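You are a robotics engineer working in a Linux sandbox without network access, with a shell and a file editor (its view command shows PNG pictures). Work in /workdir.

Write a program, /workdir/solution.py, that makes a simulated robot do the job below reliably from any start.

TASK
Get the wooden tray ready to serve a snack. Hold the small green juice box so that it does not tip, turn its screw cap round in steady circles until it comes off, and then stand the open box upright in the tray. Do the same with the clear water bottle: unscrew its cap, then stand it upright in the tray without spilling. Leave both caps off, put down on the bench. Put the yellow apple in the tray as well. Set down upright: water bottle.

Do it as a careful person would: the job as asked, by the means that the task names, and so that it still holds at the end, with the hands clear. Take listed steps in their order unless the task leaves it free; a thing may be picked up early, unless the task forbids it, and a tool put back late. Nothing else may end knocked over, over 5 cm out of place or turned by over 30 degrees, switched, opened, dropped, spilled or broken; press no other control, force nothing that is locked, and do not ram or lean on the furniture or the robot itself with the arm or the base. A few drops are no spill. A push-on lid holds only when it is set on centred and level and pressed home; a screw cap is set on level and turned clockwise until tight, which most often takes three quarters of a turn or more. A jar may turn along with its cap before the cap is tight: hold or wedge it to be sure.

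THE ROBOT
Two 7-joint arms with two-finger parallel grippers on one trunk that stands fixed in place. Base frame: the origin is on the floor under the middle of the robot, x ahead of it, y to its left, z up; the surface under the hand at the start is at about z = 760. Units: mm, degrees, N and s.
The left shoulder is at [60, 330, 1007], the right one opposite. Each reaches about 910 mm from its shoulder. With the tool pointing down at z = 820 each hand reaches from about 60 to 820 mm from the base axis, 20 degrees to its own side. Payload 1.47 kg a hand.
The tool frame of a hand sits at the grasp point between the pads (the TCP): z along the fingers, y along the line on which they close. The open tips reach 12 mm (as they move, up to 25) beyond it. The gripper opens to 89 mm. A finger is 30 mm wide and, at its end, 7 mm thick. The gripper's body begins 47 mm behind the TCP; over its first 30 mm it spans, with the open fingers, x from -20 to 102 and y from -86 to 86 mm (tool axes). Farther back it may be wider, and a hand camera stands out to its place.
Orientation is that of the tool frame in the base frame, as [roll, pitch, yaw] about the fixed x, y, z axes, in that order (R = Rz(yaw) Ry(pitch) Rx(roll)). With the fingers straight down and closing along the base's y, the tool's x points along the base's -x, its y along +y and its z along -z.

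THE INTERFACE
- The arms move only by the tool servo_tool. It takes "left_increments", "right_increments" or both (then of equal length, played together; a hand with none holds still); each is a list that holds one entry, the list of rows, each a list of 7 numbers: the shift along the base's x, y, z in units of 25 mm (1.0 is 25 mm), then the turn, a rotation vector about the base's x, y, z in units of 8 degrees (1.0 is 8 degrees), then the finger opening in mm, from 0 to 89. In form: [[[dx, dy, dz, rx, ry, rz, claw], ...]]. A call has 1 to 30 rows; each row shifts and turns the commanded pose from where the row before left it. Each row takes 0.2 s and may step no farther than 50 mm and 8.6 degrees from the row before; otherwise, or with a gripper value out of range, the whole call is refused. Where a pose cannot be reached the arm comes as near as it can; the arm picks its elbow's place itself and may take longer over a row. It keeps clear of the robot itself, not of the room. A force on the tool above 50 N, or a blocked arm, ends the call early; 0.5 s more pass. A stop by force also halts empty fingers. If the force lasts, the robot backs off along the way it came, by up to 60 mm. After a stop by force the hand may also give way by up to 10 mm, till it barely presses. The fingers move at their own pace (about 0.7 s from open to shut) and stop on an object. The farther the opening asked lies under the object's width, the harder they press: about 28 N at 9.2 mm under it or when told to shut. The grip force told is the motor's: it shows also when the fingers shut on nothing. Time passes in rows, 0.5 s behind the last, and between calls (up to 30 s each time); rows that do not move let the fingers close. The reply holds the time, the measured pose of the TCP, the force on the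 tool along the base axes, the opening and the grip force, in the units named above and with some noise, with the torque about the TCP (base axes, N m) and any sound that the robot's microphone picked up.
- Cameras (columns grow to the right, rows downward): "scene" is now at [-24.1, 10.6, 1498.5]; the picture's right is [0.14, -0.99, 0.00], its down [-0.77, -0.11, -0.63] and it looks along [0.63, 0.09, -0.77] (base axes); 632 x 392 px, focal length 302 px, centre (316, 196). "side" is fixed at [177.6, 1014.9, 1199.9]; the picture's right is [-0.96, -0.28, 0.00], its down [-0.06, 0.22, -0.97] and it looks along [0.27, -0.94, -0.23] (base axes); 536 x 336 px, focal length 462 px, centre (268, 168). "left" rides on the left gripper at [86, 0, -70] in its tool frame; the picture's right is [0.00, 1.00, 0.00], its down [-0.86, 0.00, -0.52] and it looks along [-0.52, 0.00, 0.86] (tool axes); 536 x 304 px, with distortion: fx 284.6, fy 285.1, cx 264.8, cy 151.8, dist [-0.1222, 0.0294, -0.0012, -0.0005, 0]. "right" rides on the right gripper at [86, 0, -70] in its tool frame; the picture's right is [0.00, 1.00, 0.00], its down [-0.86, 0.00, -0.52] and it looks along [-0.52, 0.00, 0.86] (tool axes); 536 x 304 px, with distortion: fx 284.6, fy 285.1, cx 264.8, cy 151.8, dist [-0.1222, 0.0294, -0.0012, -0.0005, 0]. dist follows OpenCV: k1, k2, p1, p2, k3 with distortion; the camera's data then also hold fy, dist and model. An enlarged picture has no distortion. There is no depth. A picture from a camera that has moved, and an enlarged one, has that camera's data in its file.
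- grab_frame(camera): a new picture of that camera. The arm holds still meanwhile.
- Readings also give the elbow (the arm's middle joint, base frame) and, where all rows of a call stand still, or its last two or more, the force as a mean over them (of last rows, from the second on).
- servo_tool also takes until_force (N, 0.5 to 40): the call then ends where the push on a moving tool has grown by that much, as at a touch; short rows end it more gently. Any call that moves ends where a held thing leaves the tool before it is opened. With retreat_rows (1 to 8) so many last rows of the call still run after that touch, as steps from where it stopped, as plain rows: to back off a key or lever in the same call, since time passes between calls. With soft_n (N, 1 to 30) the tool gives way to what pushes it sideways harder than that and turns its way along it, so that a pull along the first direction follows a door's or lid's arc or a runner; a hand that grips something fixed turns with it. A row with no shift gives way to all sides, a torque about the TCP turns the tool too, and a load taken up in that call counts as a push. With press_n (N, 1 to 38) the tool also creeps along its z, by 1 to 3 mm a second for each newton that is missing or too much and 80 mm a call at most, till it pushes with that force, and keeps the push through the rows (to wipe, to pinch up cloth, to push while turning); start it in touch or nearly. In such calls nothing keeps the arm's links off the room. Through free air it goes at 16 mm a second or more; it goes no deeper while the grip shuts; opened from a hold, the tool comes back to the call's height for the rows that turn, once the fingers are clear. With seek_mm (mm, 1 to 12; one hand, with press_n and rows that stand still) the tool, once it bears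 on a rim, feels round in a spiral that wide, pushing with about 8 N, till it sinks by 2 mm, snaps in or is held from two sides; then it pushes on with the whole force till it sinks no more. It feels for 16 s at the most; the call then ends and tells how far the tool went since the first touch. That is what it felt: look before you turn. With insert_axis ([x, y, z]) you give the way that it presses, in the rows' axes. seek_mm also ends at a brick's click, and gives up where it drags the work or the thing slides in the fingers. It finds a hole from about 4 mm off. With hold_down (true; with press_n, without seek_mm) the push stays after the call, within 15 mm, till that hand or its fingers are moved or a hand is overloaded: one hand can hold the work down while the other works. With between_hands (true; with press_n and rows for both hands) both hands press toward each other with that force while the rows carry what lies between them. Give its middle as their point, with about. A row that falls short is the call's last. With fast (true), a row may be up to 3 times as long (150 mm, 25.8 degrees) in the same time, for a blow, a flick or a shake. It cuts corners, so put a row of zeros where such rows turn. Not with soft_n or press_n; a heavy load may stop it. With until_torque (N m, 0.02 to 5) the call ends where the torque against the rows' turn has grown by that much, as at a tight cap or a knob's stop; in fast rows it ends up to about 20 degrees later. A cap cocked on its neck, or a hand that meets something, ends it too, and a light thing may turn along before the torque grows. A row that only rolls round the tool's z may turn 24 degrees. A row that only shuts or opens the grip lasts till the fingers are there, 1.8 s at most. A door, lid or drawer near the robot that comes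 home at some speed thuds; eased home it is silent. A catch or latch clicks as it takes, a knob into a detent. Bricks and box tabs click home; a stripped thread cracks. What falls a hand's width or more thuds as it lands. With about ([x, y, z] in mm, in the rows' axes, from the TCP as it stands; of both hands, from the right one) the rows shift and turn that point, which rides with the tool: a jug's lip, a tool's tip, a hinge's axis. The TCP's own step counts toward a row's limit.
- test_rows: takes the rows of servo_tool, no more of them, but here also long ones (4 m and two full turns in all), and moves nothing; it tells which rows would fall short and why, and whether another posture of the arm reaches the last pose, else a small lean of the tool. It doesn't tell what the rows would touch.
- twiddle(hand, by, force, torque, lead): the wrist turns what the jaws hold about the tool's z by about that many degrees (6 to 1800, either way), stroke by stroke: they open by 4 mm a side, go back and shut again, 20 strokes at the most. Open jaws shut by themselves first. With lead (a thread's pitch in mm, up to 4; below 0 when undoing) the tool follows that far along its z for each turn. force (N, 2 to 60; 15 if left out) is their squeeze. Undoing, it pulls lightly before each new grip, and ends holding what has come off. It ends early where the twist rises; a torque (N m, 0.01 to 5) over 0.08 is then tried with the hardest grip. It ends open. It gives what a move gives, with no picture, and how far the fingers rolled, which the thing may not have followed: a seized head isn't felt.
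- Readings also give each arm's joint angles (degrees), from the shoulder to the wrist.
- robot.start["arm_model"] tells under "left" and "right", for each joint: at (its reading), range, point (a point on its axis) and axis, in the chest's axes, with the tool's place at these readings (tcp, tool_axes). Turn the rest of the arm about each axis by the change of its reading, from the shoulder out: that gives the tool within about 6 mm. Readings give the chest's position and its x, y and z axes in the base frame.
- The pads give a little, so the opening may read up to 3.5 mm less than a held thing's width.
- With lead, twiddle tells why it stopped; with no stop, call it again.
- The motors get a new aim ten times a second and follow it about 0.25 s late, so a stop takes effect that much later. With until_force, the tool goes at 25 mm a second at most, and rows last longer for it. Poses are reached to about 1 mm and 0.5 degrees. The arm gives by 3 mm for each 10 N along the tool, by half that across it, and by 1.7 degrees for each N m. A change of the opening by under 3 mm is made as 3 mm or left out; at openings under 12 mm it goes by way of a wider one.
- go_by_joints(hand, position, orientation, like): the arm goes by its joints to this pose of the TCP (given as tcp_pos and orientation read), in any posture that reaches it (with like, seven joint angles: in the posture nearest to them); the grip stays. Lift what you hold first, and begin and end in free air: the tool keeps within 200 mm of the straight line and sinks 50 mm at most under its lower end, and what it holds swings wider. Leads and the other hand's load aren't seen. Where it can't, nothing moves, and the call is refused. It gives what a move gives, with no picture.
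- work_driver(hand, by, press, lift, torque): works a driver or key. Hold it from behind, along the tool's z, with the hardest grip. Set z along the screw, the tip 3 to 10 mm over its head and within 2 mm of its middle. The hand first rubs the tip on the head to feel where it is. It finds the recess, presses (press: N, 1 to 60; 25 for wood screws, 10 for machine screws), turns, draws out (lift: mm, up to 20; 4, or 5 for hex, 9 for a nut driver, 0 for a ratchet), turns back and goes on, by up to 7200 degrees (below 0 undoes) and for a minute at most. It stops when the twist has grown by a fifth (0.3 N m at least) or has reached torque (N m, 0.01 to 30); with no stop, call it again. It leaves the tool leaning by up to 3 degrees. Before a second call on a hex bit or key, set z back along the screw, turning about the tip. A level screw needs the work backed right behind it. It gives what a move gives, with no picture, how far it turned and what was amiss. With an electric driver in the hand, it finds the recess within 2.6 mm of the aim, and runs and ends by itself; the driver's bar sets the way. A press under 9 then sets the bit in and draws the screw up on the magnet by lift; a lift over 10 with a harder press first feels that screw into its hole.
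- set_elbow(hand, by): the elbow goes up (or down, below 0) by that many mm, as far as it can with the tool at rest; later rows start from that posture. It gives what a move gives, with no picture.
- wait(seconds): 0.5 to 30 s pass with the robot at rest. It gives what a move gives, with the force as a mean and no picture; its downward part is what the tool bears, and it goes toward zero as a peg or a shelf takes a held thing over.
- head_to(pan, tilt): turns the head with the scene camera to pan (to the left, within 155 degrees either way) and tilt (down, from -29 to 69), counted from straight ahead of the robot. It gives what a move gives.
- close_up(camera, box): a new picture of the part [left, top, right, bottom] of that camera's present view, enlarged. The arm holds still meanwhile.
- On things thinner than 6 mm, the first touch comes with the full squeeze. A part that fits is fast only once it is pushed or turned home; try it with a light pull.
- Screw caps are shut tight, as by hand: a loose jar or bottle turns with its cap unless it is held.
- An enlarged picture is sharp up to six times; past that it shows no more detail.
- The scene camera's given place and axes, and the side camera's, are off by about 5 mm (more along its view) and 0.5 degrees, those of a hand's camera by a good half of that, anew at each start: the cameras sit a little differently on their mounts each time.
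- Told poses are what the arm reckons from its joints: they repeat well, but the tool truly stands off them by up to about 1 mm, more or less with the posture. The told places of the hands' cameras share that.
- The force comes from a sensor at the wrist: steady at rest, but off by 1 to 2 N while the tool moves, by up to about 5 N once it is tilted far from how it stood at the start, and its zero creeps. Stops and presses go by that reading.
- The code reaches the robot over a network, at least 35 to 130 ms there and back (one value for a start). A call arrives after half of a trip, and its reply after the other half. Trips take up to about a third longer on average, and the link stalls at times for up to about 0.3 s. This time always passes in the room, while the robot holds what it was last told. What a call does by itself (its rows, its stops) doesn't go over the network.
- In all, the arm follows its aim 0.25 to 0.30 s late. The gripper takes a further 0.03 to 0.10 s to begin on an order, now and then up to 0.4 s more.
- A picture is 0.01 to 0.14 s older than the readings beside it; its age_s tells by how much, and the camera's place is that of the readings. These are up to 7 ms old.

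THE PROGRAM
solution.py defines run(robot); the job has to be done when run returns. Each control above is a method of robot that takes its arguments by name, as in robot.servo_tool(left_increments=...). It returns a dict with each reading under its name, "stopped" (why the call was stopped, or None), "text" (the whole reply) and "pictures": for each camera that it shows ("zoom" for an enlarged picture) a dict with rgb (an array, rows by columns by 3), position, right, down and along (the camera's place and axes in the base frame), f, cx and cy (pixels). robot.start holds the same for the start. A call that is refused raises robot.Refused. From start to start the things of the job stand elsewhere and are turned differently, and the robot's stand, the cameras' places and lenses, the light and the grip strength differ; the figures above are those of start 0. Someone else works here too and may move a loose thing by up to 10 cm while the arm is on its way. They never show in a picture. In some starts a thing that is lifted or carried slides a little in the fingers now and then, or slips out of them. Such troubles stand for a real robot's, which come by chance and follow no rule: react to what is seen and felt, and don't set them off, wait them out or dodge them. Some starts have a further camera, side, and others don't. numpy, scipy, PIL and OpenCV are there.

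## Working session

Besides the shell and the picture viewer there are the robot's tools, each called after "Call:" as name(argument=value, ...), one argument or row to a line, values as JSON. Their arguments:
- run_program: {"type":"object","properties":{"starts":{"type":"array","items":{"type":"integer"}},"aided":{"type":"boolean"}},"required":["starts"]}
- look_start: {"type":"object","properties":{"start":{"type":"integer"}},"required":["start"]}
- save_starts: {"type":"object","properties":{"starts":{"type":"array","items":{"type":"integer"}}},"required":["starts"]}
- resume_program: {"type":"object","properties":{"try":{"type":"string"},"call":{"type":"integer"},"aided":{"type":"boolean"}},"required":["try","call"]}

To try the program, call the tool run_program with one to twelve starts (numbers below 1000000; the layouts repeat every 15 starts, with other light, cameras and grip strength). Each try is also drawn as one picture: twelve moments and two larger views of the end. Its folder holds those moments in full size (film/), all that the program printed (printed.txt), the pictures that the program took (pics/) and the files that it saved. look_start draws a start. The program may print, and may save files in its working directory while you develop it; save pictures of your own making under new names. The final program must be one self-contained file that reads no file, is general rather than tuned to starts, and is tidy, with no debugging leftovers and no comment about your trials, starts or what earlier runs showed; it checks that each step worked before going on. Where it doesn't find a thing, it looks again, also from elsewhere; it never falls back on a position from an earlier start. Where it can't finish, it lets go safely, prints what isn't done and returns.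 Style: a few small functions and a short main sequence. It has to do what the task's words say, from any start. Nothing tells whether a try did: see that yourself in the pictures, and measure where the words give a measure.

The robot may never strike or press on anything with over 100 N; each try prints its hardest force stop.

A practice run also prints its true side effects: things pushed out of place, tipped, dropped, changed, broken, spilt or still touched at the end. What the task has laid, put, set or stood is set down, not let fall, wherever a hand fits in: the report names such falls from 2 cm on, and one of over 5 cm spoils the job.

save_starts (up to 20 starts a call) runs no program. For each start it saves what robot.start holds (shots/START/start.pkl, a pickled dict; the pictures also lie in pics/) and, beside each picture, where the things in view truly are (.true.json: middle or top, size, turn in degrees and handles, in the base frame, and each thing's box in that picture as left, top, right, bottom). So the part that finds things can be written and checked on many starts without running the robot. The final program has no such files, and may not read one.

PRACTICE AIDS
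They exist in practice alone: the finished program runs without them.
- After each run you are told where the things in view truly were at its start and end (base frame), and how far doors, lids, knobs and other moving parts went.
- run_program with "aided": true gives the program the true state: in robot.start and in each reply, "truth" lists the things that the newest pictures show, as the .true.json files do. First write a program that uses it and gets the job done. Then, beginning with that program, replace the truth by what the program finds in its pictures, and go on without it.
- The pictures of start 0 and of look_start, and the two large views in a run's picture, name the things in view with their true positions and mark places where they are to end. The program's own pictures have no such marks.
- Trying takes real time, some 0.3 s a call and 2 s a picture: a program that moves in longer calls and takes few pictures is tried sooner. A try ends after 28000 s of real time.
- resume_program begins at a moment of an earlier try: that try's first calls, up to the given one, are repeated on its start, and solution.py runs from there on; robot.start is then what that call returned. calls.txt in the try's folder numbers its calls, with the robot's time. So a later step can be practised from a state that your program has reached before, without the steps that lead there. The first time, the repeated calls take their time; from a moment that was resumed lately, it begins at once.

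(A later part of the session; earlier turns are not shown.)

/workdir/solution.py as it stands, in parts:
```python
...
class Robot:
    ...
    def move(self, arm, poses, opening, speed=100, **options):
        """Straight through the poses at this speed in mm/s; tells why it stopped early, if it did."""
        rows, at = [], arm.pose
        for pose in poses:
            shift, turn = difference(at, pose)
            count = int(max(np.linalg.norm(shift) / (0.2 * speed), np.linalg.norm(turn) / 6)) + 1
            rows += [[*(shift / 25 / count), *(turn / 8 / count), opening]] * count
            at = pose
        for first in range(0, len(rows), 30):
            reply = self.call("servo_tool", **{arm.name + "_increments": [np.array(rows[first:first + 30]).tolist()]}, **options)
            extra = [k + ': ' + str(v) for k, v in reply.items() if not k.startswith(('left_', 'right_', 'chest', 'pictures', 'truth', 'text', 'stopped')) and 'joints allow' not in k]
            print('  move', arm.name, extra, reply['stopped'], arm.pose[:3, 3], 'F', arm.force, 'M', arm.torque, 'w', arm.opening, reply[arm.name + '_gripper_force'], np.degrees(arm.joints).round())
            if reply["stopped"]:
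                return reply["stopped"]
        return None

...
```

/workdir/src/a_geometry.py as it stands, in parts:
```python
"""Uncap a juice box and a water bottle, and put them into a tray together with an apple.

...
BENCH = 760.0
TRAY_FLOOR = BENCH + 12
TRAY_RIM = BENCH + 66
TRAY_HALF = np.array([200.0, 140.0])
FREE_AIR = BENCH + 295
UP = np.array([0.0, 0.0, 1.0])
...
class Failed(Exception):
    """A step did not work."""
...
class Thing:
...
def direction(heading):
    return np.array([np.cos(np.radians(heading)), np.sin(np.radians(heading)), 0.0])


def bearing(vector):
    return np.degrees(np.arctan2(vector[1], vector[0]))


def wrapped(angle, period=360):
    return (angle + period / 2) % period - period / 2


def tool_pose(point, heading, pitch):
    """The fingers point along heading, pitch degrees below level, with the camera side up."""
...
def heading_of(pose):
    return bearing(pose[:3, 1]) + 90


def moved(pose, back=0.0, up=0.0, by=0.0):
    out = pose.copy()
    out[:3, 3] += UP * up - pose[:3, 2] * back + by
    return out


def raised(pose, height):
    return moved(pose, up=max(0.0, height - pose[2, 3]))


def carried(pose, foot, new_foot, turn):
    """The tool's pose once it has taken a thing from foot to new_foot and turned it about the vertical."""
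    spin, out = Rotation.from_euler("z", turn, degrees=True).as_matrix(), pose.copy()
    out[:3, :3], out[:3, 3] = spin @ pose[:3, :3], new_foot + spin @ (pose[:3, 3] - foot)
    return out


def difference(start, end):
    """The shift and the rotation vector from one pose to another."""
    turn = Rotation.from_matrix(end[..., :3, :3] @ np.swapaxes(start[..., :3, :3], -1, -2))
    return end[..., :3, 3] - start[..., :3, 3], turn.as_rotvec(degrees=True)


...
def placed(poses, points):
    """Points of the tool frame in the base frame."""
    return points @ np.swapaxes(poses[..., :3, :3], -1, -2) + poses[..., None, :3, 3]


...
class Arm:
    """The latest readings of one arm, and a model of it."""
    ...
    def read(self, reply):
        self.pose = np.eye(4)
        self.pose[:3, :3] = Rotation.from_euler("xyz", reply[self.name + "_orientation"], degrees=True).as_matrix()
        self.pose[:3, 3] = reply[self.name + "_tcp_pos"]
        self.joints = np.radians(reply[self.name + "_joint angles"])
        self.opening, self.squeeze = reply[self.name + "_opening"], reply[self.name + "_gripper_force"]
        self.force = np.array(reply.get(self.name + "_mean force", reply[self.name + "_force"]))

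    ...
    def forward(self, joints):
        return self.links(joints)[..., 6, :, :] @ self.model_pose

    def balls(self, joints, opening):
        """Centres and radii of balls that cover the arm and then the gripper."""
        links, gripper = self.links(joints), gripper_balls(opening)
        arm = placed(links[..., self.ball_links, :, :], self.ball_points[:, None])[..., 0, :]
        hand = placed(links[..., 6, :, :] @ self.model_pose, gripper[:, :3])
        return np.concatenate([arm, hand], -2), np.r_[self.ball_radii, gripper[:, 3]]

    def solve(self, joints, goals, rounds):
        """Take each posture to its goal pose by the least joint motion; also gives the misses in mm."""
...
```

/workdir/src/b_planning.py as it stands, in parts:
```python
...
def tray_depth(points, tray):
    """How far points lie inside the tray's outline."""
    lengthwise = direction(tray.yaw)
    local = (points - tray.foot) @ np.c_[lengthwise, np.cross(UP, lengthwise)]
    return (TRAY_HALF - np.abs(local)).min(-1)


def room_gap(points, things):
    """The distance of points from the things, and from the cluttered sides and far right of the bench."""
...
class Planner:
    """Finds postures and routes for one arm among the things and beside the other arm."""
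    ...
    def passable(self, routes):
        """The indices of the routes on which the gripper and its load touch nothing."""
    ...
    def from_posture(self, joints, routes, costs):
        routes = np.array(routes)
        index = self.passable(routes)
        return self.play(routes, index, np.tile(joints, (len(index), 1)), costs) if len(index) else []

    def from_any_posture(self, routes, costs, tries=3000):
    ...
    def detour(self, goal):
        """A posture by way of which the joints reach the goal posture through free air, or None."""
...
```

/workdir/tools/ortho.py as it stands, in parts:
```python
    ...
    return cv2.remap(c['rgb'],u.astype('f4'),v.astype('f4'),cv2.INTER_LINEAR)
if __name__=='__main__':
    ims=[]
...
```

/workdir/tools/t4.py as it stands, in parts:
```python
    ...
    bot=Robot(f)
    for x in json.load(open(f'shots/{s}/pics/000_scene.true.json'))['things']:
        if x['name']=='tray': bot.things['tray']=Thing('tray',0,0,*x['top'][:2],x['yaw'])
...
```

```bash
cd /workdir; cat > src/d_robot.py <<'E'

# ---------------------------------------------------------------- moving

class Robot:
    """The robot's controls, its two arms, and what it knows of the things."""

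    def __init__(self, controls):
        self.controls = controls
        self.arms = [Arm(controls.start, name) for name in ("left", "right")]
        self.things = []

    def other(self, arm):
        return self.arms[arm is self.arms[0]]

    def call(self, control, **arguments):
        try:
            reply = getattr(self.controls, control)(**arguments)
        except self.controls.Refused as refusal:
            raise Failed(f"{control} was refused: {refusal}")
        for arm in self.arms:
            arm.read(reply)
        trace(self, control, arguments, reply)
        return reply

    def picture(self, camera):
        reply = self.controls.grab_frame(camera=camera)
        keep(self, camera, reply)
        return reply["pictures"][camera]

    def planner(self, arm, opening, ignore=None, load=None, other_joints=None):
        other = self.other(arm)
        other_balls = other.balls(other.joints if other_joints is None else other_joints, other.opening)
        return Planner(arm, [thing for thing in self.things if thing is not ignore], other_balls, opening, load)

    def swing(self, plans):
        """Take an empty hand to the start of the best plan that it can get to, and give that plan."""
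        for plan in plans[:8]:
            arm = plan.arm
            via = self.planner(arm, arm.opening).detour(plan.first)
            if via is None:
                continue
            straight = np.allclose(via, (arm.joints + plan.first) / 2)
            for goal in [via, plan.first][straight:]:
                count = int(np.degrees(np.abs(goal - arm.joints).max()) / 70) + 1
                for joints in np.linspace(arm.joints, goal, count + 1)[1:]:
                    pose = arm.forward(joints)
                    angles = Rotation.from_matrix(pose[:3, :3]).as_euler("xyz", degrees=True)
                    stopped = self.call("go_by_joints", hand=arm.name, position=pose[:3, 3].tolist(),
                                        orientation=angles.tolist(), like=np.degrees(joints).tolist())["stopped"]
                    if stopped:
                        raise Failed(f"the {arm.name} arm was stopped: {stopped}")
            return plan
        raise Failed("no arm finds a free way")

    def move(self, arm, poses, speed=120, **options):
        """Go straight from pose to pose at this speed in mm/s; gives the reason if it was stopped."""
        rows, at = [], arm.pose
        for pose in poses:
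            shift, turn = difference(at, pose)
            count = int(max(np.linalg.norm(shift) / (0.2 * speed), np.linalg.norm(turn) / 5)) + 1
            rows += [np.r_[shift / 25 / count, turn / 8 / count, arm.asked].tolist()] * count
            at = pose
        for first in range(0, len(rows), 30):
            reply = self.call("servo_tool", **{arm.name + "_increments": [rows[first:first + 30]]}, **options)
            if reply["stopped"]:
                return reply["stopped"]
        return None

    def fingers(self, arm, opening):
        arm.asked = float(np.clip(opening, 0, 89))
        self.call("servo_tool", **{arm.name + "_increments": [[[0, 0, 0, 0, 0, 0, arm.asked]] * 3]})

    def rise(self, arm):
        self.move(arm, [raised(arm.pose, FREE_AIR)])

    def hover(self, arm, poses):
        """Put an empty hand into one of these poses in free air, the first if it can."""
        plans = self.planner(arm, 89).from_any_posture([[pose] for pose in poses], 4 * np.arange(len(poses)), 600)
        self.swing(plans)

    def park(self, arm):
        """Hold a hand high at its own side, with its camera on the bench."""
        pose = tool_pose([340, 460 * arm.side, BENCH + 470], -50 * arm.side, 30)
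        if np.linalg.norm(arm.pose[:3, 3] - pose[:3, 3]) > 10:
            self.hover(arm, [pose])

E
cat > src/dev.py <<'E'

# ---------------------------------------------------------------- development only
import pickle, time
np.set_printoptions(precision=1, suppress=True, linewidth=250)
LOG = {"truth": {}, "tag": "", "n": 0}

def note_truth(reply):
    t = reply.get("truth")
    if t is None:
        return
    t = t["things"] if isinstance(t, dict) else t
    for x in t:
        n = x["name"]
        if n == "lid":
            n = "juice cap" if max(x["size"]) < 30 else "bottle cap"
        if n not in ("juice box", "water bottle", "apple", "tray", "juice cap", "bottle cap"):
            continue
        new = (np.array(x.get("centre", x.get("top"))), x["yaw"], x.get("tilt", 0))
        old = LOG["truth"].get(n)
        if old is not None and (np.linalg.norm(old[0] - new[0]) > 1.5 or abs(old[2] - new[2]) > 1):
            print("        TRUE", n, old[0], "->", *new)
        LOG["truth"][n] = new

def trace(robot, control, arguments, reply):
    hand = arguments.get("hand") or ("left" if "left_increments" in arguments else "right")
    a = robot.arms[hand == "right"]
    extra = [k + ": " + str(v) for k, v in reply.items() if not k.startswith(("left_", "right_", "chest", "pictures", "truth", "text", "stopped")) and "joints allow" not in k and k != "t"]
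    print("   ", reply["t"], control, hand, a.pose[:3, 3], "h%.0f" % wrapped(heading_of(a.pose)), "F", a.force, "w", a.opening, a.squeeze, np.degrees(a.joints).round(), reply["stopped"] or "", *extra)
    note_truth(reply)

def keep(robot, camera, reply):
    note_truth(reply)
    LOG["n"] += 1
    if "truth" in reply:
        pickle.dump(dict(camera=camera, tag=LOG["tag"], picture=reply["pictures"][camera], truth=dict(LOG["truth"]),
                         joints=[a.joints for a in robot.arms], openings=[a.opening for a in robot.arms], model=robot.controls.start["arm_model"],
                         poses=[a.pose for a in robot.arms]), open("look_%03d.pkl" % LOG["n"], "wb"))

E
cat > src/c_aided.py <<'E'

def see(robot, thing, cameras, tag=""):
    """Truth stands in for vision."""
    LOG["tag"] = thing.name + ":" + tag
    for camera in cameras:
        robot.picture(camera)
    if thing.name not in LOG["truth"]:
        return None
    centre, yaw, tilt = LOG["truth"][thing.name]
    if tilt > 15:
        raise Failed(thing.name + " lies")
    foot = centre - UP * {"juice box": 59, "water bottle": 106.5, "apple": 33, "tray": 12, "juice cap": 5.5, "bottle cap": 6.5}[thing.name]
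    return replace(thing, foot=foot, yaw=yaw)

E
cat > src/e_job.py <<'E'

# ---------------------------------------------------------------- handling things

GRIPS = {"juice box": dict(height=92, pitches=(90, 70, 50), squeeze=4),
         "water bottle": dict(height=112, pitches=(8,), squeeze=6),
         "apple": dict(height=35, pitches=(90, 70, 50), squeeze=5)}
HOLD_HEIGHT = {"juice box": 58, "water bottle": 112}
CAP_FOOT = {"juice box": 110, "water bottle": 203}


def look_from_above(robot, arm, point, distance):
    headings = bearing(point - arm.points[0]) + np.array([0, 30, -30, 60, -60])
    poses = [tool_pose(point + UP * distance, heading, 59) for heading in headings]
    robot.hover(arm, [raised(moved(pose, by=-pose[:3, :3] @ [86, 0, -70]), FREE_AIR) for pose in poses])


def locate(robot, thing):
    """Look at a thing from straight above with the nearer hand."""
    arm = robot.arms[bool(thing.foot[1] < 0)]
    robot.park(robot.other(arm))
    look_from_above(robot, arm, thing.foot, 420)
    seen = see(robot, thing, [arm.name], "above")
    thing.foot, thing.yaw = seen.foot, seen.yaw
    robot.park(arm)


def width_across(thing, heading):
    return thing.widths[int(abs(wrapped(heading - thing.yaw, 180)) > 45) % len(thing.widths)]


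def headings_for(thing):
    return thing.yaw + np.arange(0, 360, 90) if len(thing.widths) > 1 else np.arange(0, 360, 15)


def opening_for(thing):
    return min(max(thing.widths) + 24, 89)


def approach_route(foot, height, heading, pitch):
    grip = tool_pose(foot + UP * height, heading, pitch)
    near = moved(grip, back=65)
    return [raised(near, FREE_AIR), near, grip]


def load_balls(thing, pose):
    """Balls that cover a thing, in the frame of the tool that holds it."""
    heights = np.linspace(0.6 * thing.radius, max(thing.height - thing.radius, 0.6 * thing.radius), 5)
    centres = (thing.foot + heights[:, None] * UP - pose[:3, 3]) @ pose[:3, :3]
    return np.c_[centres, np.full(5, thing.radius)]


def plan_carry(robot, arm, joints, pose, thing, places):
    """Plans to take a held thing to one of the places, each (foot, turns, cost), and to leave it there."""
    routes, costs, feet = [], [], []
    for foot, turns, cost in places:
        for turn in turns:
            end = carried(pose, thing.foot, foot, turn)
            for level, toll in ((BENCH + 20, 0), (TRAY_RIM + 25, 5), (BENCH + 150, 25), (BENCH + 245, 50)):
                if level > foot[2] + 15:
                    away = moved(end, back=50)
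                    routes.append([pose, moved(pose, up=level - thing.foot[2]), moved(end, up=level - foot[2]),
                                   end, away, raised(away, FREE_AIR)])
                    costs.append(cost + toll + abs(turn) / 10)
                    feet.append(foot)
    if not routes:
        return []
    routes = np.array(routes)
    index = robot.planner(arm, opening_for(thing), thing, load_balls(thing, pose)).passable(routes[:, 1:4])
    index = index[np.argsort(np.array(costs)[index])][:400]
    if not len(index):
        return []
    return robot.planner(arm, opening_for(thing), thing).from_posture(joints, routes[index], np.array(costs)[index])


def plan_pick(robot, thing, places):
    """Plans to grip a thing such that it can then be carried to one of the places."""
    grip, picks, good = GRIPS[thing.name], [], []
    routes = [approach_route(thing.foot, grip["height"], heading, pitch)
              for heading in headings_for(thing) for pitch in grip["pitches"]]
    for arm in robot.arms:
        plans = robot.planner(arm, opening_for(thing), thing).from_any_posture(routes, np.zeros(len(routes)))
        picks += list({plan.index: plan for plan in plans[::-1]}.values())
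    for pick in sorted(picks, key=lambda plan: -plan.score)[:30]:
        carries = plan_carry(robot, pick.arm, pick.last, pick.route[-1], thing, places)
        if carries:
            good.append(replace(pick, score=pick.score + carries[0].score))
        if len(good) == 6:
            break
    return sorted(good, key=lambda plan: -plan.score)


def take(robot, thing, plans):
    """Close a hand on a thing; gives that arm, or None if the thing was not where it had been seen."""
    plan = robot.swing(plans)
    arm, (entry, near, grip) = plan.arm, plan.route
    robot.fingers(arm, opening_for(thing))
    print("take", thing.name, arm.name, round(plan.score), "pitch", np.degrees(np.arcsin(-grip[2, 2])).round())
    for pose, tag in ((entry, "entry"), (moved(near, up=90), "over"), (near, "near"), (moved(grip, back=30), "close"), (grip, "grip")):
        robot.move(arm, [pose], 60)
        seen = see(robot, thing, [arm.name], tag)
        if np.linalg.norm(seen.foot - thing.foot) > 10:
            print("MOVED at", tag)
            thing.foot, thing.yaw = seen.foot, seen.yaw
            robot.move(arm, [near, entry][tag in ("entry", "over"):])
            robot.park(arm)
            return None
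    width = width_across(thing, heading_of(grip))
    robot.fingers(arm, width - GRIPS[thing.name]["squeeze"])
    see(robot, thing, [arm.name], "gripped")
    return arm


def carry(robot, arm, thing, places):
    """Take the held thing to one of the places and set it down; False if there is no way or it slips out."""
    plans = plan_carry(robot, arm, arm.joints, arm.pose, thing, places)
    if not plans:
        print("no carry")
        return False
    start, lifted, over, end, away, clear = plans[0].route
    print("carry", thing.name, round(plans[0].score), end[:3, 3], np.degrees(plans[0].last).round())
    foot = placed(end, ((thing.foot - start[:3, 3]) @ start[:3, :3])[None])[0]
    stopped = robot.move(arm, [lifted], 60)
    see(robot, thing, [arm.name, robot.other(arm).name, "scene"], "lifted")
    stopped = stopped or robot.move(arm, [over], 100)
    see(robot, thing, [arm.name, robot.other(arm).name, "scene"], "overplace")
    if not stopped:
        robot.move(arm, [moved(end, up=12)], 25, until_force=6) or robot.move(arm, [moved(end, up=-6)], 8, until_force=4)
        see(robot, thing, [arm.name], "down")
    robot.fingers(arm, opening_for(thing))
    robot.move(arm, [moved(arm.pose, back=50)], 50)
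    seen = see(robot, thing, [arm.name], "released")
    robot.rise(arm)
    seen = see(robot, thing, [arm.name], "risen")
    thing.foot, thing.yaw = seen.foot, seen.yaw
    robot.park(arm)
    if stopped:
        print("SLIP", stopped)
    return not stopped


def transport(robot, thing, places):
    for _ in range(5):
        locate(robot, thing)
        t = time.time()
        plans = plan_pick(robot, thing, places())
        print("plan_pick", time.time() - t, [(p.arm.name, round(p.score)) for p in plans])
        if not plans:
            raise Failed(f"no hand can move the {thing.name}")
        arm = take(robot, thing, plans)
        if arm and carry(robot, arm, thing, places()):
            return
    raise Failed(f"the {thing.name} could not be moved")


def bench_spots(robot, room, ignore=None):
    spots = np.array([[x, y, BENCH] for x in (385, 420, 455) for y in range(-440, 441, 40)], float)
    gaps = room_gap(spots + 10 * UP, [thing for thing in robot.things if thing is not ignore])
    return spots[gaps > room], gaps[gaps > room]


def tray_places(robot, thing, tray):
    seen = see(robot, tray, ["left", "right", "scene"], "check")
    tray.foot, tray.yaw = seen.foot, seen.yaw
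    lengthwise = direction(tray.yaw)
    reach = TRAY_HALF - 16 - 25 - thing.radius
    spots = np.array([tray.foot * [1, 1, 0] + UP * TRAY_FLOOR + a * lengthwise + b * np.cross(UP, lengthwise)
                      for a in np.linspace(-reach[0], reach[0], 7) for b in np.linspace(-reach[1], reach[1], 5)])
    corner = spots[np.argmin(np.linalg.norm(spots - robot.arms[1].points[0], axis=1))]
    costs = np.maximum(150 - np.linalg.norm(spots - corner, axis=1), 0) / 4 * (thing.name != "apple")
    if thing.name == "juice box":
        costs += np.linalg.norm(spots - tray.foot - [40, 0, 0], axis=1) / 10
    return [(spot, np.arange(-120, 121, 20), cost) for spot, cost in zip(spots, costs)]


def cap_routes(foot, height, heading):
    routes = []
    for start in (heading - 90, heading + 90):
        sweep = [tool_pose(foot + UP * (height + 26), start + turn, 90) for turn in (0, 90, 180)]
        routes.append([raised(moved(sweep[0], up=80), FREE_AIR), *sweep])
    return routes


def plan_hold(robot, thing, stands):
    """Plans to hold a thing from the side at one of the stands, each (foot, heading, cost)."""
    routes = [approach_route(foot, HOLD_HEIGHT[thing.name], heading, 8) for foot, heading, _ in stands]
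    holds, good = [], []
    for arm in robot.arms:
        plans = robot.planner(arm, opening_for(thing), thing).from_any_posture(routes, [s[2] for s in stands])
        holds += list({plan.index: plan for plan in plans[::-1]}.values())
    for hold in sorted(holds, key=lambda plan: -plan.score)[:30]:
        foot, heading, _ = stands[hold.index]
        turner = robot.planner(robot.other(hold.arm), 48, thing, other_joints=hold.last)
        turns = turner.from_any_posture(cap_routes(foot, CAP_FOOT[thing.name], heading), [0, 0], 200)
        if turns:
            good.append(replace(hold, score=hold.score + turns[0].score / 2))
        if len(good) == 5:
            break
    return sorted(good, key=lambda plan: -plan.score)


def hold(robot, thing):
    """Grip a container from the side, first moving it into the open if it is hemmed in."""
    for attempt in range(5):
        locate(robot, thing)
        t = time.time()
        plans = plan_hold(robot, thing, [(thing.foot, heading, 0) for heading in headings_for(thing)])
        print("plan_hold", time.time() - t, [(p.arm.name, round(p.score)) for p in plans])
        if plans and (plans[0].score > 15 or attempt):
            arm = take(robot, thing, plans)
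            if arm:
                return arm
            continue
        spots, _ = bench_spots(robot, 90, thing)
        stands = [(spot, heading, np.linalg.norm(spot - thing.foot) / 30)
                  for spot in spots for heading in (-105, -15, 15, 105)]
        better = plan_hold(robot, thing, stands)
        print("plan_hold elsewhere", time.time() - t, [(p.arm.name, round(p.score), stands[p.index][:2]) for p in better])
        places = lambda: [(stands[p.index][0], wrapped(stands[p.index][1] - headings_for(thing)), -p.score) for p in better]
        transport(robot, thing, places)
    raise Failed(f"the {thing.name} could not be held")


def unscrew(robot, holder, thing):
    arm, cap = robot.other(holder), thing.cap
    seen = see(robot, cap, [holder.name], "held")
    cap.foot = seen.foot
    routes = cap_routes(cap.foot, 0, heading_of(holder.pose))
    plan = robot.swing(robot.planner(arm, 48, thing).from_any_posture(routes, [0, 0], 400))
    print("cap plan", round(plan.score), np.degrees(plan.last).round())
    robot.fingers(arm, 2 * cap.radius + 20)
    for pose, tag in ((moved(plan.route[3], up=60), "b"), (moved(plan.route[1], up=60), "a")):
        if tag == "b":
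            robot.move(arm, [moved(p, up=60) for p in plan.route[1:3]])
        else:
            robot.move(arm, [moved(plan.route[2], up=60)])
        robot.move(arm, [pose])
        see(robot, cap, [arm.name], "over" + tag)
    robot.move(arm, [plan.route[1]], 25, until_force=8)
    see(robot, cap, [arm.name, holder.name], "around")
    robot.fingers(arm, 2 * cap.radius - 7)
    for _ in range(3):
        reply = robot.call("twiddle", hand=arm.name, by=-720, lead=-3, force=25, torque=1.5)
        if "come off" in str(reply["stopped"]):
            break
    else:
        raise Failed("cap")
    robot.move(arm, [moved(arm.pose, up=40)], 25, until_force=8)
    cap.foot = arm.pose[:3, 3] - 26 * UP
    see(robot, cap, [arm.name, holder.name], "off")
    spots, gaps = bench_spots(robot, 60)
    routes, costs = [], []
    for spot, gap in zip(spots, gaps):
        for turn in (0, -45, -90, -135):
            end = carried(arm.pose, cap.foot, spot, turn)
            level = max(arm.pose[2, 3], FREE_AIR - 30)
            routes.append([arm.pose, raised(arm.pose, level), raised(end, level), end])
            costs.append(np.linalg.norm(spot - cap.foot) / 30 - min(gap, 120) / 6)
    plans = robot.planner(arm, 48).from_posture(arm.joints, np.array(routes), costs)
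    if not plans:
        raise Failed("no place for the cap")
    route = plans[0].route
    print("cap to", route[3][:3, 3], round(plans[0].score))
    stopped = robot.move(arm, [route[1], route[2], moved(route[3], up=30)])
    see(robot, cap, [arm.name], "capover")
    if not stopped:
        robot.move(arm, [moved(route[3], up=8)], 25, until_force=6) or robot.move(arm, [moved(route[3], up=-6)], 8, until_force=4)
    robot.fingers(arm, 2 * cap.radius + 20)
    robot.move(arm, [moved(arm.pose, up=90)])
    cap.foot = see(robot, cap, [arm.name], "capdown").foot
    robot.things.append(cap)
    robot.rise(arm)
    robot.park(arm)


def let_go(robot, arm, thing):
    robot.fingers(arm, opening_for(thing))
    robot.move(arm, [moved(arm.pose, back=65)], 50)
    robot.rise(arm)
    robot.park(arm)


def run(controls):
    robot = Robot(controls)
    note_truth(controls.start)
    box = Thing("juice box", 31, 121, (38, 48), Thing("juice cap", 13.5, 11, (27,)))
    bottle = Thing("water bottle", 32, 216, (64,), Thing("bottle cap", 16, 13, (32,)))
    apple, tray = Thing("apple", 38, 66, (75,)), Thing("tray", 244, 66)
    try:
        for arm in robot.arms:
            robot.park(arm)
        for thing in (box, bottle, apple, tray):
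            seen = see(robot, thing, ["left", "right", "scene"] * (thing is tray), "parked")
            thing.foot, thing.yaw = seen.foot, seen.yaw
            robot.things.append(thing)
        look_from_above(robot, robot.arms[0], tray.foot * [0.85, 1, 1], 560)
        see(robot, tray, ["left"], "above")
        robot.park(robot.arms[0])
        for thing in (box, bottle):
            holder = hold(robot, thing)
            unscrew(robot, holder, thing)
            places = tray_places(robot, thing, tray)
            if plan_carry(robot, holder, holder.joints, holder.pose, thing, places):
                if carry(robot, holder, thing, places):
                    continue
            else:
                let_go(robot, holder, thing)
            transport(robot, thing, lambda: tray_places(robot, thing, tray))
        transport(robot, apple, lambda: tray_places(robot, apple, tray))
        look_from_above(robot, robot.arms[0], tray.foot * [0.85, 1, 1], 560)
        see(robot, tray, ["left"], "final")
        robot.park(robot.arms[0])
    except Failed as problem:
        print("FAILED", problem)
E
cat src/a_geometry.py src/b_planning.py src/dev.py src/c_aided.py src/d_robot.py src/e_job.py > solution.py
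cat > tools/fake.py <<'E'
"""Kinematic stand-in for the robot, to test planning offline."""
import sys,pickle,json,time,io,contextlib,importlib.util
import numpy as np
from scipy.spatial.transform import Rotation
def load(path='solution.py'):
    spec=importlib.util.spec_from_file_location('sol',path); S=importlib.util.module_from_spec(spec); sys.modules['sol']=S; spec.loader.exec_module(S); return S
H={'juice box':59,'water bottle':106.5,'apple':33,'juice cap':5.5,'bottle cap':6.5}
def layout(s):
    if s<15:
        T={x['name']:x for x in json.load(open(f'shots/{s}/pics/000_scene.true.json'))['things']}
        return {n:[np.array(T[n].get('centre',T[n].get('top')),float),T[n]['yaw']] for n in('juice box','water bottle','apple','tray')}
    r=np.random.default_rng(s)
    while True:
        L={'juice box':[np.array([r.uniform(280,520),r.uniform(-260,300),819]),r.uniform(-180,180)],
           'water bottle':[np.array([r.uniform(270,500),r.uniform(-60,450),866.5]),0.],
           'apple':[np.array([r.uniform(275,490),r.uniform(-390,-60),793]),0.],
           'tray':[np.array([r.uniform(600,870),r.uniform(-30,230),772]),r.uniform(-180,180)]}
        P=np.array([L[n][0] for n in('juice box','water bottle','apple')])
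        d=np.linalg.norm(P[:,None,:2]-P[:,:2],axis=-1)+1e3*np.eye(3)
        a=np.radians(L['tray'][1]); loc=(P-L['tray'][0])[:,:2]@np.array([[np.cos(a),-np.sin(a)],[np.sin(a),np.cos(a)]])
        if d.min()>98 and (np.abs(loc)-[200,140]).max(1).min()>45 and (L['tray'][0][0]>720 or r.random()<0.3): return L
class Fake:
    class Refused(Exception): pass
    def __init__(s,S,start):
        s.S=S; s.start=pickle.load(open(f'shots/{start%15}/start.pkl','rb')); s.t=0; s.calls=0
        s.arms={n:S.Arm(s.start,n) for n in('left','right')}
        s.obj=layout(start); s.held={'left':None,'right':None}; s.w={'left':88.8,'right':88.8}; s.f={'left':0,'right':0}
        s.on={'juice cap':'juice box','bottle cap':'water bottle'}; s.sync(); s.start['truth']=s.truth(); s.short=0
    def sync(s):
        for c,b in s.on.items(): s.obj[c]=[s.obj[b][0]+[0,0,56.5 if c=='juice cap' else 103],s.obj[b][1]]
    def truth(s):
        return [dict(name='lid' if 'cap' in n else n,size=[27 if n=='juice cap' else 32],centre=list(v[0]),yaw=v[1],tilt=0) for n,v in s.obj.items()]
    def reply(s,stopped=None):
        s.calls+=1
        r={'t':round(s.t,1),'stopped':stopped,'text':''}
        for n,a in s.arms.items():
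            T=a.forward(a.joints); h=s.held[n]
            wt={'juice box':2.1,'water bottle':5.3,'apple':1.8}.get(h,0)*(h is not None and s.obj[h][0][2]-H[h]>774)
            r.update({n+'_tcp_pos':list(T[:3,3]),n+'_orientation':list(Rotation.from_matrix(T[:3,:3]).as_euler('xyz',degrees=True)),n+'_joint angles':list(np.degrees(a.joints)),n+'_opening':s.w[n],n+'_gripper_force':s.f[n],n+'_force':[0,0,-wt],n+'_torque':[0,0,0]})
        return r
    def setq(s,n,q):
        a=s.arms[n]; A=a.forward(a.joints); B=a.forward(q); a.joints=q; h=s.held[n]
        if h and h not in s.on:
            D=B@np.linalg.inv(A); s.obj[h]=[D[:3,:3]@s.obj[h][0]+D[:3,3],s.obj[h][1]+np.degrees(np.arctan2(D[1,0],D[0,0]))]; s.sync()
    def floor(s,h):
        tr=s.S.Thing('tray',0,0,foot=s.obj['tray'][0],yaw=s.obj['tray'][1]) if not hasattr(s.S,'Kind') else s.S.Thing(s.S.TRAY,s.obj['tray'][0],s.obj['tray'][1])
        return 772 if s.S.tray_depth(s.obj[h][0],tr)>0 else 760
    def fingers(s,n,w):
        p=s.arms[n].forward(s.arms[n].joints)
        W=0;name=None
        for o,(c,yaw) in s.obj.items():
            if o=='tray': continue
            dz=p[2,3]-c[2]
            if np.linalg.norm(p[:2,3]-c[:2])<14 and (12<dz<28 if 'cap' in o else -20<dz<45):
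                name=o; W={'apple':75,'water bottle':64,'juice cap':27,'bottle cap':32}.get(o) or (48 if abs(s.S.wrapped(s.S.heading_of(p)-yaw,180))>45 else 38)
        if w<W: s.held[n]=name; s.w[n]=W-1; s.f[n]=min(28,3*(W-w))
        else:
            h=s.held[n]
            if h and h not in s.on: s.obj[h][0][2]=s.floor(h)+H[h]; s.sync()
            s.held[n]=None; s.w[n]=w; s.f[n]=0
    def servo_tool(s,left_increments=None,right_increments=None,until_force=None,**k):
        n='left' if left_increments else 'right'; rows=np.array((left_increments or right_increments)[0]); a=s.arms[n]
        assert len(rows)<=30 and np.linalg.norm(rows[:,:3],axis=1).max()<=2 and np.linalg.norm(rows[:,3:6],axis=1).max()<=1.075
        T=a.forward(a.joints)
        for r in rows:
            T=T.copy(); T[:3,3]+=r[:3]*25; T[:3,:3]=Rotation.from_rotvec(r[3:6]*8,degrees=True).as_matrix()@T[:3,:3]
            q,miss=a.solve(a.joints[None],T[None],6); s.setq(n,q[0]); s.t+=max(0.2,np.linalg.norm(r[:3]) if until_force else 0)
            if miss[0]>2: s.short+=1
            if not np.any(r[:6]): s.fingers(n,r[6])
            h=s.held[n]
            if until_force and h and h not in s.on and r[2]<0 and s.obj[h][0][2]-H[h]<s.floor(h): s.t+=.5; return s.reply('touch')
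        s.t+=0.6; return s.reply()
    def go_by_joints(s,hand,position,orientation,like):
        s.setq(hand,np.radians(like)); s.t+=2; return s.reply()
    def twiddle(s,hand,**k):
        a=s.arms[hand]; T=a.forward(a.joints)
        for i in range(30):
            T=T.copy(); T[:3,:3]=Rotation.from_euler('z',6,degrees=True).as_matrix()@T[:3,:3]; a.joints=a.solve(a.joints[None],T[None],4)[0][0]
        s.fingers(hand,0); s.on.pop(s.held[hand]); s.t+=25; return s.reply('it has come off its thread and is still held')
    def wait(s,seconds): s.t+=seconds; return s.reply()
    def grab_frame(s,camera): return {'pictures':{camera:None},'truth':s.truth()}
def one(start,verbose=False):
    S=load(); S.keep=lambda r,c,reply:S.note_truth(reply)
    f=Fake(S,start); out=io.StringIO(); t=time.time()
    try:
        with contextlib.redirect_stdout(out): S.run(f)
    except Exception as e:
        import traceback; out.write('FAILED '+traceback.format_exc())
    txt=out.getvalue(); open(f'view/fake_{start}.txt','w').write(txt)
    fail=[l for l in txt.splitlines() if 'FAILED' in l or 'not done' in l.lower()]
    takes=[' '.join(l.split()[1:]) for l in txt.splitlines() if l.startswith('take')]
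    return f"{start} cpu {time.time()-t:.0f} t {f.t:.0f} calls {f.calls} short {f.short} {fail or 'ok'} {takes}"
if __name__=='__main__':
    from multiprocessing import Pool
    with Pool(2,maxtasksperchild=1) as p:
        for l in p.imap(one,[int(a) for a in sys.argv[1:]]): print(l,flush=True)
E
export OMP_NUM_THREADS=1 OPENBLAS_NUM_THREADS=1; time python3 tools/fake.py $(seq 0 14)
```

```text
0 cpu 39 t 359 calls 148 short 0 ok ['juice box right 93 pitch 90.0', 'juice box left 36 pitch 8.0', 'juice box left 48 pitch 50.0', 'water bottle right 42 pitch 8.0', 'apple left 14 pitch 50.0']
1 cpu 38 t 386 calls 165 short 0 ok ['juice box right 71 pitch 50.0', 'juice box left 32 pitch 8.0', 'juice box left 40 pitch 70.0', 'water bottle right 44 pitch 8.0', 'water bottle left 14 pitch 8.0', 'apple left -10 pitch 50.0']
2 cpu 18 t 258 calls 104 short 0 ['FAILED no place for the cap'] ['juice box left 96 pitch 90.0', 'juice box right 36 pitch 8.0', 'juice box left 47 pitch 90.0', 'water bottle right 44 pitch 8.0']
3 cpu 38 t 350 calls 145 short 0 ok ['juice box left 94 pitch 90.0', 'juice box left 35 pitch 8.0', 'juice box left 47 pitch 50.0', 'water bottle right 42 pitch 8.0', 'apple right 22 pitch 70.0']
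4 cpu 26 t 353 calls 148 short 0 ok ['juice box left 87 pitch 70.0', 'juice box right 37 pitch 8.0', 'juice box left 55 pitch 90.0', 'water bottle right 39 pitch 8.0', 'apple left 37 pitch 70.0']
5 cpu 28 t 353 calls 148 short 0 ok ['juice box left 87 pitch 90.0', 'juice box left 31 pitch 8.0', 'juice box left 54 pitch 70.0', 'water bottle right 43 pitch 8.0', 'apple right 25 pitch 50.0']
6 cpu 37 t 318 calls 126 short 0 ok ['juice box left 22 pitch 8.0', 'juice box left 47 pitch 50.0', 'water bottle left 43 pitch 8.0', 'apple left 41 pitch 70.0']
7 cpu 38 t 381 calls 165 short 0 ok ['juice box left 91 pitch 90.0', 'juice box right 31 pitch 8.0', 'juice box left 50 pitch 70.0', 'water bottle left 44 pitch 8.0', 'water bottle right 17 pitch 8.0', 'apple right 26 pitch 50.0']
8 cpu 12 t 157 calls 67 short 0 ['FAILED no hand can move the juice box'] ['juice box right 92 pitch 70.0', 'juice box left 35 pitch 8.0']
9 cpu 38 t 355 calls 149 short 0 ok ['juice box right 90 pitch 50.0', 'juice box right 37 pitch 8.0', 'juice box left 43 pitch 50.0', 'water bottle right 44 pitch 8.0', 'apple left 22 pitch 50.0']
10 cpu 7 t 130 calls 54 short 0 ['FAILED no place for the cap'] ['juice box right 88 pitch 70.0', 'juice box left 22 pitch 8.0']
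11 cpu 29 t 363 calls 151 short 0 ok ['juice box right 77 pitch 70.0', 'juice box left 29 pitch 8.0', 'juice box right 37 pitch 50.0', 'water bottle right 41 pitch 8.0', 'apple right 27 pitch 90.0']
12 cpu 32 t 271 calls 105 short 0 ['FAILED no hand can move the apple'] ['juice box right 28 pitch 8.0', 'juice box left 22 pitch 70.0', 'water bottle right 44 pitch 8.0']
13 cpu 16 t 243 calls 91 short 0 ['FAILED no place for the cap'] ['juice box right 28 pitch 8.0', 'juice box left 49 pitch 50.0', 'water bottle right 41 pitch 8.0']
14 cpu 29 t 326 calls 130 short 0 ok ['juice box left 35 pitch 8.0', 'juice box left 46 pitch 50.0', 'water bottle right 44 pitch 8.0', 'apple left 8 pitch 50.0']
real	3m45.003s
user	6m38.335s
sys	0m23.478s
```

Call:
run_program(
  starts=[4,5,14],
  aided=true,
)

```text
start 4: the program ran to its end; ended at 392 s after 261 calls; force stops 0; side effects: none; picture: runs/005_start4/film.png
truly, at the start (base frame, mm): juice box middle [351.0, 34.0, 819.0], turned 76.0 degrees; tray top [590.0, 183.0, 772.0], turned 91.0 degrees; water bottle middle [372.0, 284.0, 866.0], turned -110.0 degrees; apple middle [283.0, -222.0, 793.0], turned -40.0 degrees; lid middle [372.0, 284.0, 970.0], turned -110.0 degrees; lid middle [351.0, 34.0, 876.0], turned 76.0 degrees; wooden tray middle [590.0, 183.0, 794.0], turned 91.0 degrees
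truly, at the end (base frame, mm): juice box middle [624.0, 184.0, 831.0], turned 104.0 degrees; tray top [590.0, 183.0, 772.0], turned 91.0 degrees; water bottle middle [660.0, 56.0, 878.0], turned -124.0 degrees; apple middle [557.0, 304.0, 805.0], turned 20.0 degrees
truly, parts that move: box blank right back flap turns from 0 (shut) to 90 (open) degrees: 0 at the start, 0 to 0 on the way, 0 at the end; box blank right skirt turns from 0 (shut) to 90 (open) degrees: 148.2 at the start, 148.2 to 148.2 on the way, 148.2 at the end; box blank right wall turns from 0 (shut) to 90 (open) degrees: -0 at the start, -0 to -0 on the way, -0 at the end; box blank lid turns from -179 (shut) to 0 (open) degrees: -179.1 at the start, -179.1 to -179.1 on the way, -179.1 at the end; scalloped lunch box front wall turns from 0 (shut) to 90 (open) degrees: 89.3 at the start, 89.3 to 89.3 on the way, 89.3 at the end; scalloped lunch box left wall turns from 0 (shut) to 90 (open) degrees: 89.3 at the start, 89.3 to 89.3 on the way, 89.3 at the end; sixth folded box blank right back flap turns from 0 (shut) to 90 (open) degrees: -0.3 at the start, -0.3 to -0.3 on the way, -0.3 at the end; fourth folded box blank left back flap turns from 0 (shut) to 90 (open) degrees: 0.5 at the start, 0.5 to 0.5 on the way, 0.5 at the end

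    356.3 servo_tool left [ 301.7 -210.8  856.2] h-150 F [0.4 0.1 0.4] w 88.7 0.0 [  67.   31.  -10.   95.   30.   59. -108.] 
    357.6 servo_tool left [ 292.5 -216.7  822.9] h-150 F [0.8 0.  0. ] w 88.7 0.1 [  68.   33.   -8.   97.   31.   54. -109.] 
    358.9 servo_tool left [ 282.2 -222.6  795.7] h-150 F [0.7 0.4 0.1] w 88.7 0.1 [  68.   36.   -7.   97.   32.   51. -109.] 
    360.4 servo_tool left [ 282.3 -222.7  796.1] h-150 F [0.4 0.3 1.4] w 73.3 10.2 [  68.   36.   -7.   97.   32.   51. -109.] 
carry apple 3 [557.6 302.5 808.1] [  33.    7.  -44.   98.   25.   82. -105.]
    363.2 servo_tool left [ 282.6 -222.1  886.8] h-150 F [ 0.4 -0.4 -1.8] w 73.3 10.4 [  69.   29.   -9.   94.   28.   61. -104.] 
        TRUE apple [ 283. -222.  793.] -> [ 283. -221.  884.] -40.0 0
    370.0 servo_tool left [558.9 302.8 886.3] h-90 F [ 0.4  0.  -1.5] w 73.3 10.8 [  33.   16.  -40.  115.   36.   60. -117.] 
        TRUE apple [ 283. -221.  884.] -> [558. 304. 884.] 20.0 0
    373.6 servo_tool left [557.1 302.9 820.7] h-90 F [ 0.7  0.5 -1.7] w 73.3 10.7 [  32.   24.  -38.  118.   44.   54. -124.] 
        TRUE apple [558. 304. 883.] -> [556. 304. 818.] 20.0 0
    376.1 servo_tool left [557.5 303.  807.8] h-90 F [0.2 0.1 0.5] w 73.3 10.7 [  30.   25.  -37.  118.   46.   54. -126.] stopped in row 10 (left hand): the force on the tool changed by as much as was asked; the commanded pose now lies on the row's line, as far along as the tool got
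        TRUE apple [556. 304. 818.] -> [557. 304. 805.] 20.0 0
    377.6 servo_tool left [557.5 303.  807.8] h-90 F [0.6 0.2 0.1] w 88.7 0.1 [  30.   25.  -37.  118.   46.   54. -126.] 
    379.4 servo_tool left [556.9 320.3 854.9] h-90 F [0.3 0.3 0.1] w 88.7 0.0 [  30.   20.  -40.  117.   39.   58. -123.] 
    381.9 servo_tool left [ 557.4  320.6 1055.2] h-90 F [1.  0.  0.2] w 88.7 0.0 [  30.    6.  -41.   98.   24.   82. -105.] 
    384.4 go_by_joints left [ 339.6  459.3 1229.9] h-50 F [0.5 0.9 0.5] w 88.7 0.0 [ -0. -44. -40. 121.  33.  88. -82.] 
    386.5 go_by_joints left [ 419.5  350.6 1228.8] h-33 F [0.4 1.1 0.2] w 88.7 0.0 [ -1. -38. -14. 119.  22.  76. -46.] 
    388.1 go_by_joints left [ 465.9  194.8 1215.9] h-18 F [ 0.   0.8 -0.2] w 88.7 0.1 [ -1. -31.  13. 115.  11.  64.  -8.] 
    390.0 go_by_joints left [ 420.1  350.7 1227.7] h-33 F [0.5 0.2 0. ] w 88.7 0.1 [ -0. -38. -14. 118.  22.  76. -45.] 
    391.6 go_by_joints left [ 339.4  460.  1230.7] h-50 F [0.4 0.8 0.2] w 88.7 0.0 [ -1. -44. -40. 121.  33.  88. -83.]

start 5: the program ran to its end; ended at 144 s after 94 calls; force stops 0; side effects: juice is still touched; juice/cap is still touched; picture: runs/005_start5/film.png
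truly, at the start (base frame, mm): juice box middle [299.0, -16.0, 819.0], turned -105.0 degrees; tray top [739.0, 199.0, 772.0], turned -179.0 degrees; water bottle middle [369.0, 117.0, 866.0], turned -178.0 degrees; apple middle [408.0, -235.0, 793.0], turned -178.0 degrees; lid middle [369.0, 117.0, 970.0], turned -178.0 degrees; lid middle [299.0, -16.0, 876.0], turned -105.0 degrees
truly, at the end (base frame, mm): juice box middle [455.0, -81.0, 819.0], turned -104.0 degrees; tray top [739.0, 199.0, 772.0], turned -179.0 degrees; water bottle middle [369.0, 117.0, 866.0], turned -178.0 degrees; apple middle [408.0, -235.0, 793.0], turned -178.0 degrees; lid middle [454.0, -81.0, 924.0], turned -155.0 degrees; lid middle [369.0, 117.0, 970.0], turned -178.0 degrees; wooden tray middle [739.0, 199.0, 794.0], turned -179.0 degrees
truly, parts that move: scalloped lunch box right lid flap turns from 0 (shut) to 90 (open) degrees: 89.3 at the start, 89.3 to 89.3 on the way, 89.3 at the end; scalloped lunch box front skirt turns from 0 (shut) to 90 (open) degrees: 89.3 at the start, 89.3 to 89.3 on the way, 89.3 at the end; scalloped lunch box right skirt turns from 0 (shut) to 90 (open) degrees: 89.3 at the start, 89.3 to 89.3 on the way, 89.3 at the end; sixth folded box blank right back flap turns from 0 (shut) to 90 (open) degrees: -0.3 at the start, -0.3 to -0.3 on the way, -0.3 at the end; fourth folded box blank left back flap turns from 0 (shut) to 90 (open) degrees: 0.5 at the start, 0.5 to 0.5 on the way, 0.5 at the end; seventh folded box blank right back flap turns from 0 (shut) to 90 (open) degrees: -0.1 at the start, -0.1 to -0.1 on the way, -0.1 at the end; scalloped lunch box front wall turns from 0 (shut) to 90 (open) degrees: 89.3 at the start,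 89.3 to 89.3 on the way, 89.3 at the end
 left [392.8 -63.7 916.5] h-15 F [-0.2  0.6  0.2] w 72.0 0.1 [  18.   14.   52.  145. -123.   76.  152.] 
    92.7 servo_tool left [392.3 -64.4 827.7] h-15 F [-0.1  0.4  0.1] w 72.0 0.0 [  26.   35.   44.  142. -132.   92.  156.] 
    94.2 servo_tool left [427.2 -70.9 821.8] h-15 F [-0.2  0.6  0.2] w 72.0 0.0 [  25.   37.   40.  138. -137.   88.  155.] 
    95.6 servo_tool left [454.6 -80.1 818.4] h-15 F [-0.1  0.4  0.2] w 72.0 0.0 [  23.   39.   39.  133. -140.   86.  153.] 
    97.2 servo_tool left [455.  -80.1 818.4] h-15 F [-0.1  0.5  0.2] w 46.0 5.1 [  23.   39.   39.  133. -140.   86.  153.] 
    99.8 go_by_joints right [ 403.3 -383.2 1191.9] h14 F [-0.7 -1.5 -1.4] w 88.8 0.0 [ -7. -31. -19. 117.  28.  87. -31.] 
    101.7 go_by_joints right [ 448.2 -295.3 1144.8] h-33 F [-0.3 -0.5 -0.7] w 88.8 0.0 [ -6. -22.  -1. 113.  19.  84.  25.] 
    103.6 go_by_joints right [ 467.9 -194.3 1096.5] h-70 F [-0.8 -0.1 -0.4] w 88.8 0.1 [ -6. -12.  18. 109.  11.  81.  80.] 
    105.5 go_by_joints right [ 455.1  -80.3 1054.7] h-105 F [-0.1 -0.2  0. ] w 88.8 0.1 [ -1.  -3.  32. 105.   1.  77. 136.] 
cap plan 18 [-14.   6.  47. 124.  -6.  52. -38.]
    107.1 servo_tool right [ 455.2  -80.8 1054.7] h-105 F [-0.3 -0.1 -0.1] w 47.2 0.0 [ -1.  -3.  32. 105.   1.  77. 136.] 
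    112.4 servo_tool right [455.1 -81.1 957.1] h-15 F [-0.3 -0.2 -0.5] w 47.2 0.1 [  1.   0.  31. 118.  -0.  62.  47.] 
    116.8 servo_tool right [454.8 -80.8 956.9] h75 F [-0.6 -0.1 -0.1] w 47.2 0.0 [  2.   0.  30. 118.  -0.  62. -43.] 
    121.4 servo_tool right [455.  -80.8 956.8] h-15 F [ 0.  -0.1 -0.3] w 47.2 0.1 [  3.   0.  29. 118.  -0.  62.  48.] 
    125.8 servo_tool right [455.5 -80.8 956.7] h-105 F [-0.7 -0.2  0.1] w 47.2 0.1 [  4.   0.  28. 118.  -0.  62. 138.] 
    129.2 servo_tool right [455.  -81.3 897.6] h-105 F [-0.6 -0.1 -0.2] w 47.2 0.0 [  5.   5.  28. 124.  -3.  52. 139.] 
    131.1 servo_tool right [455.  -81.3 897.5] h-105 F [-0.7 -0.2 -0.2] w 27.2 16.8 [  5.   5.  28. 124.  -3.  52. 139.] 
    141.1 twiddle right [453.6 -81.6 906.2] h-155 F [-0.7  0.  -0.2] w 27.2 27.4 [  -6.    4.   38.  124.   -3.   53. -170.] it has come off its thread and is still held fingers rolled: -310.0 strokes: 2
        TRUE juice cap [456. -81. 876.] -> [454. -81. 885.] -155.0 1
    143.5 servo_tool right [453.3 -81.2 945.5] h-155 F [-0.5 -0.1 -0.2] w 27.2 17.0 [  -6.    0.   38.  120.   -0.   59. -172.] 
        TRUE juice cap [454. -81. 885.] -> [454. -81. 924.] -155.0 1
FAILED no place for the cap

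start 14: the program ran to its end; ended at 95 s after 47 calls; force stops 0; side effects: juice is still touched; juice/cap is still touched; picture: runs/005_start14/film.png
truly, at the start (base frame, mm): juice box middle [306.0, -203.0, 819.0], turned -29.0 degrees; tray top [811.0, 49.0, 772.0], turned 35.0 degrees; water bottle middle [428.0, 234.0, 866.0], turned 122.0 degrees; apple middle [338.0, -365.0, 793.0], turned 42.0 degrees; lid middle [428.0, 234.0, 970.0], turned 122.0 degrees; lid middle [306.0, -203.0, 876.0], turned -29.0 degrees
truly, at the end (base frame, mm): juice box middle [306.0, -203.0, 819.0], turned -28.0 degrees; tray top [811.0, 49.0, 772.0], turned 35.0 degrees; water bottle middle [428.0, 234.0, 866.0], turned 122.0 degrees; apple middle [338.0, -365.0, 793.0], turned 42.0 degrees; lid middle [307.0, -204.0, 925.0], turned 62.0 degrees
 11.  -34.  119.   91.   85. -128.] 
take juice box left 37 pitch 8.0
    26.2 servo_tool left [ 337.2 -145.9 1055.6] h-119 F [ 2.6 -0.6  2.6] w 72.0 0.0 [  67.   11.  -34.  119.   91.   86. -128.] 
    29.5 servo_tool left [ 337.8 -147.4  917.2] h-119 F [ 2.6 -0.4  2.3] w 72.0 0.0 [  63.   29.  -31.  120.   98.   92. -144.] 
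    31.9 servo_tool left [ 336.4 -147.3  827.3] h-119 F [ 2.6 -0.7  2.5] w 72.0 0.1 [  60.   42.  -28.  116.  103.   95. -152.] 
    33.5 servo_tool left [ 320.4 -176.7  821.9] h-119 F [ 2.9 -0.8  2.7] w 72.0 0.1 [  62.   43.  -25.  115.  106.   92. -152.] 
    34.9 servo_tool left [ 305.8 -203.5  817.9] h-119 F [ 2.9 -0.9  2.4] w 72.0 0.1 [  64.   44.  -24.  113.  109.   90. -151.] 
    36.7 servo_tool left [ 306.2 -203.   817.6] h-119 F [ 2.7 -0.5  2.8] w 46.1 5.3 [  64.   44.  -24.  113.  109.   90. -151.] 
    39.5 go_by_joints right [ 346.2 -290.2 1164.8] h19 F [0.1 0.  0.2] w 89.0 0.0 [-26. -43.   3. 127.  35.  95. -34.] 
    41.5 go_by_joints right [ 307.3 -203.2 1055.3] h-29 F [0.2 0.2 0.4] w 89.0 0.0 [-24. -51.  33. 135.  25.  91.  27.] 
cap plan 20 [  14.  -35.   13.  160.    9.   55. -131.]
    43.2 servo_tool right [ 307.3 -203.3 1055.2] h-29 F [0.2 0.2 0.3] w 47.4 0.2 [-24. -51.  33. 135.  25.  91.  27.] 
    48.5 servo_tool right [ 306.9 -202.3  956.7] h61 F [0.1 0.2 0. ] w 47.4 0.0 [ -1. -43.  24. 152.  17.  69. -50.] 
    53.0 servo_tool right [ 306.7 -202.5  956.7] h151 F [0.1 0.  0.4] w 47.4 0.0 [  21.  -39.    5.  152.    4.   67. -127.] 
    57.4 servo_tool right [ 306.6 -202.3  957. ] h61 F [-0.1  0.2  0.1] w 47.4 0.2 [ -0. -43.  23. 152.  17.  69. -49.] 
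    61.7 servo_tool right [ 306.5 -202.6  957. ] h-29 F [-0.1 -0.1  0. ] w 47.4 0.1 [-22. -53.  40. 150.  31.  77.  26.] 
    65.1 servo_tool right [ 306.5 -202.8  895.4] h-29 F [-0.2  0.1  0.2] w 47.4 0.0 [-21. -48.  46. 158.  36.  65.  26.] 
    67.7 servo_tool right [ 306.4 -202.8  895.3] h-29 F [-0.1  0.1  0.2] w 26.9 22.3 [-21. -48.  46. 158.  36.  65.  26.] 
    91.8 twiddle right [ 307.4 -204.2  904.8] h-119 F [0.1 0.  0.1] w 26.9 27.3 [  90.  -63.  -55.  154.  -48.   79. -172.] it has come off its thread and is still held fingers rolled: -450.0 strokes: 3
        TRUE juice cap [ 307. -203.  876.] -> [ 308. -203.  884.] 62.0 0
    94.3 servo_tool right [ 307.3 -204.3  945. ] h-119 F [-0.2  0.2 -0.2] w 26.9 28.3 [  96.  -69.  -51.  149.  -47.   90. -169.] 
        TRUE juice cap [ 308. -203.  884.] -> [ 307. -204.  925.] 62.0 0
FAILED no place for the cap
```

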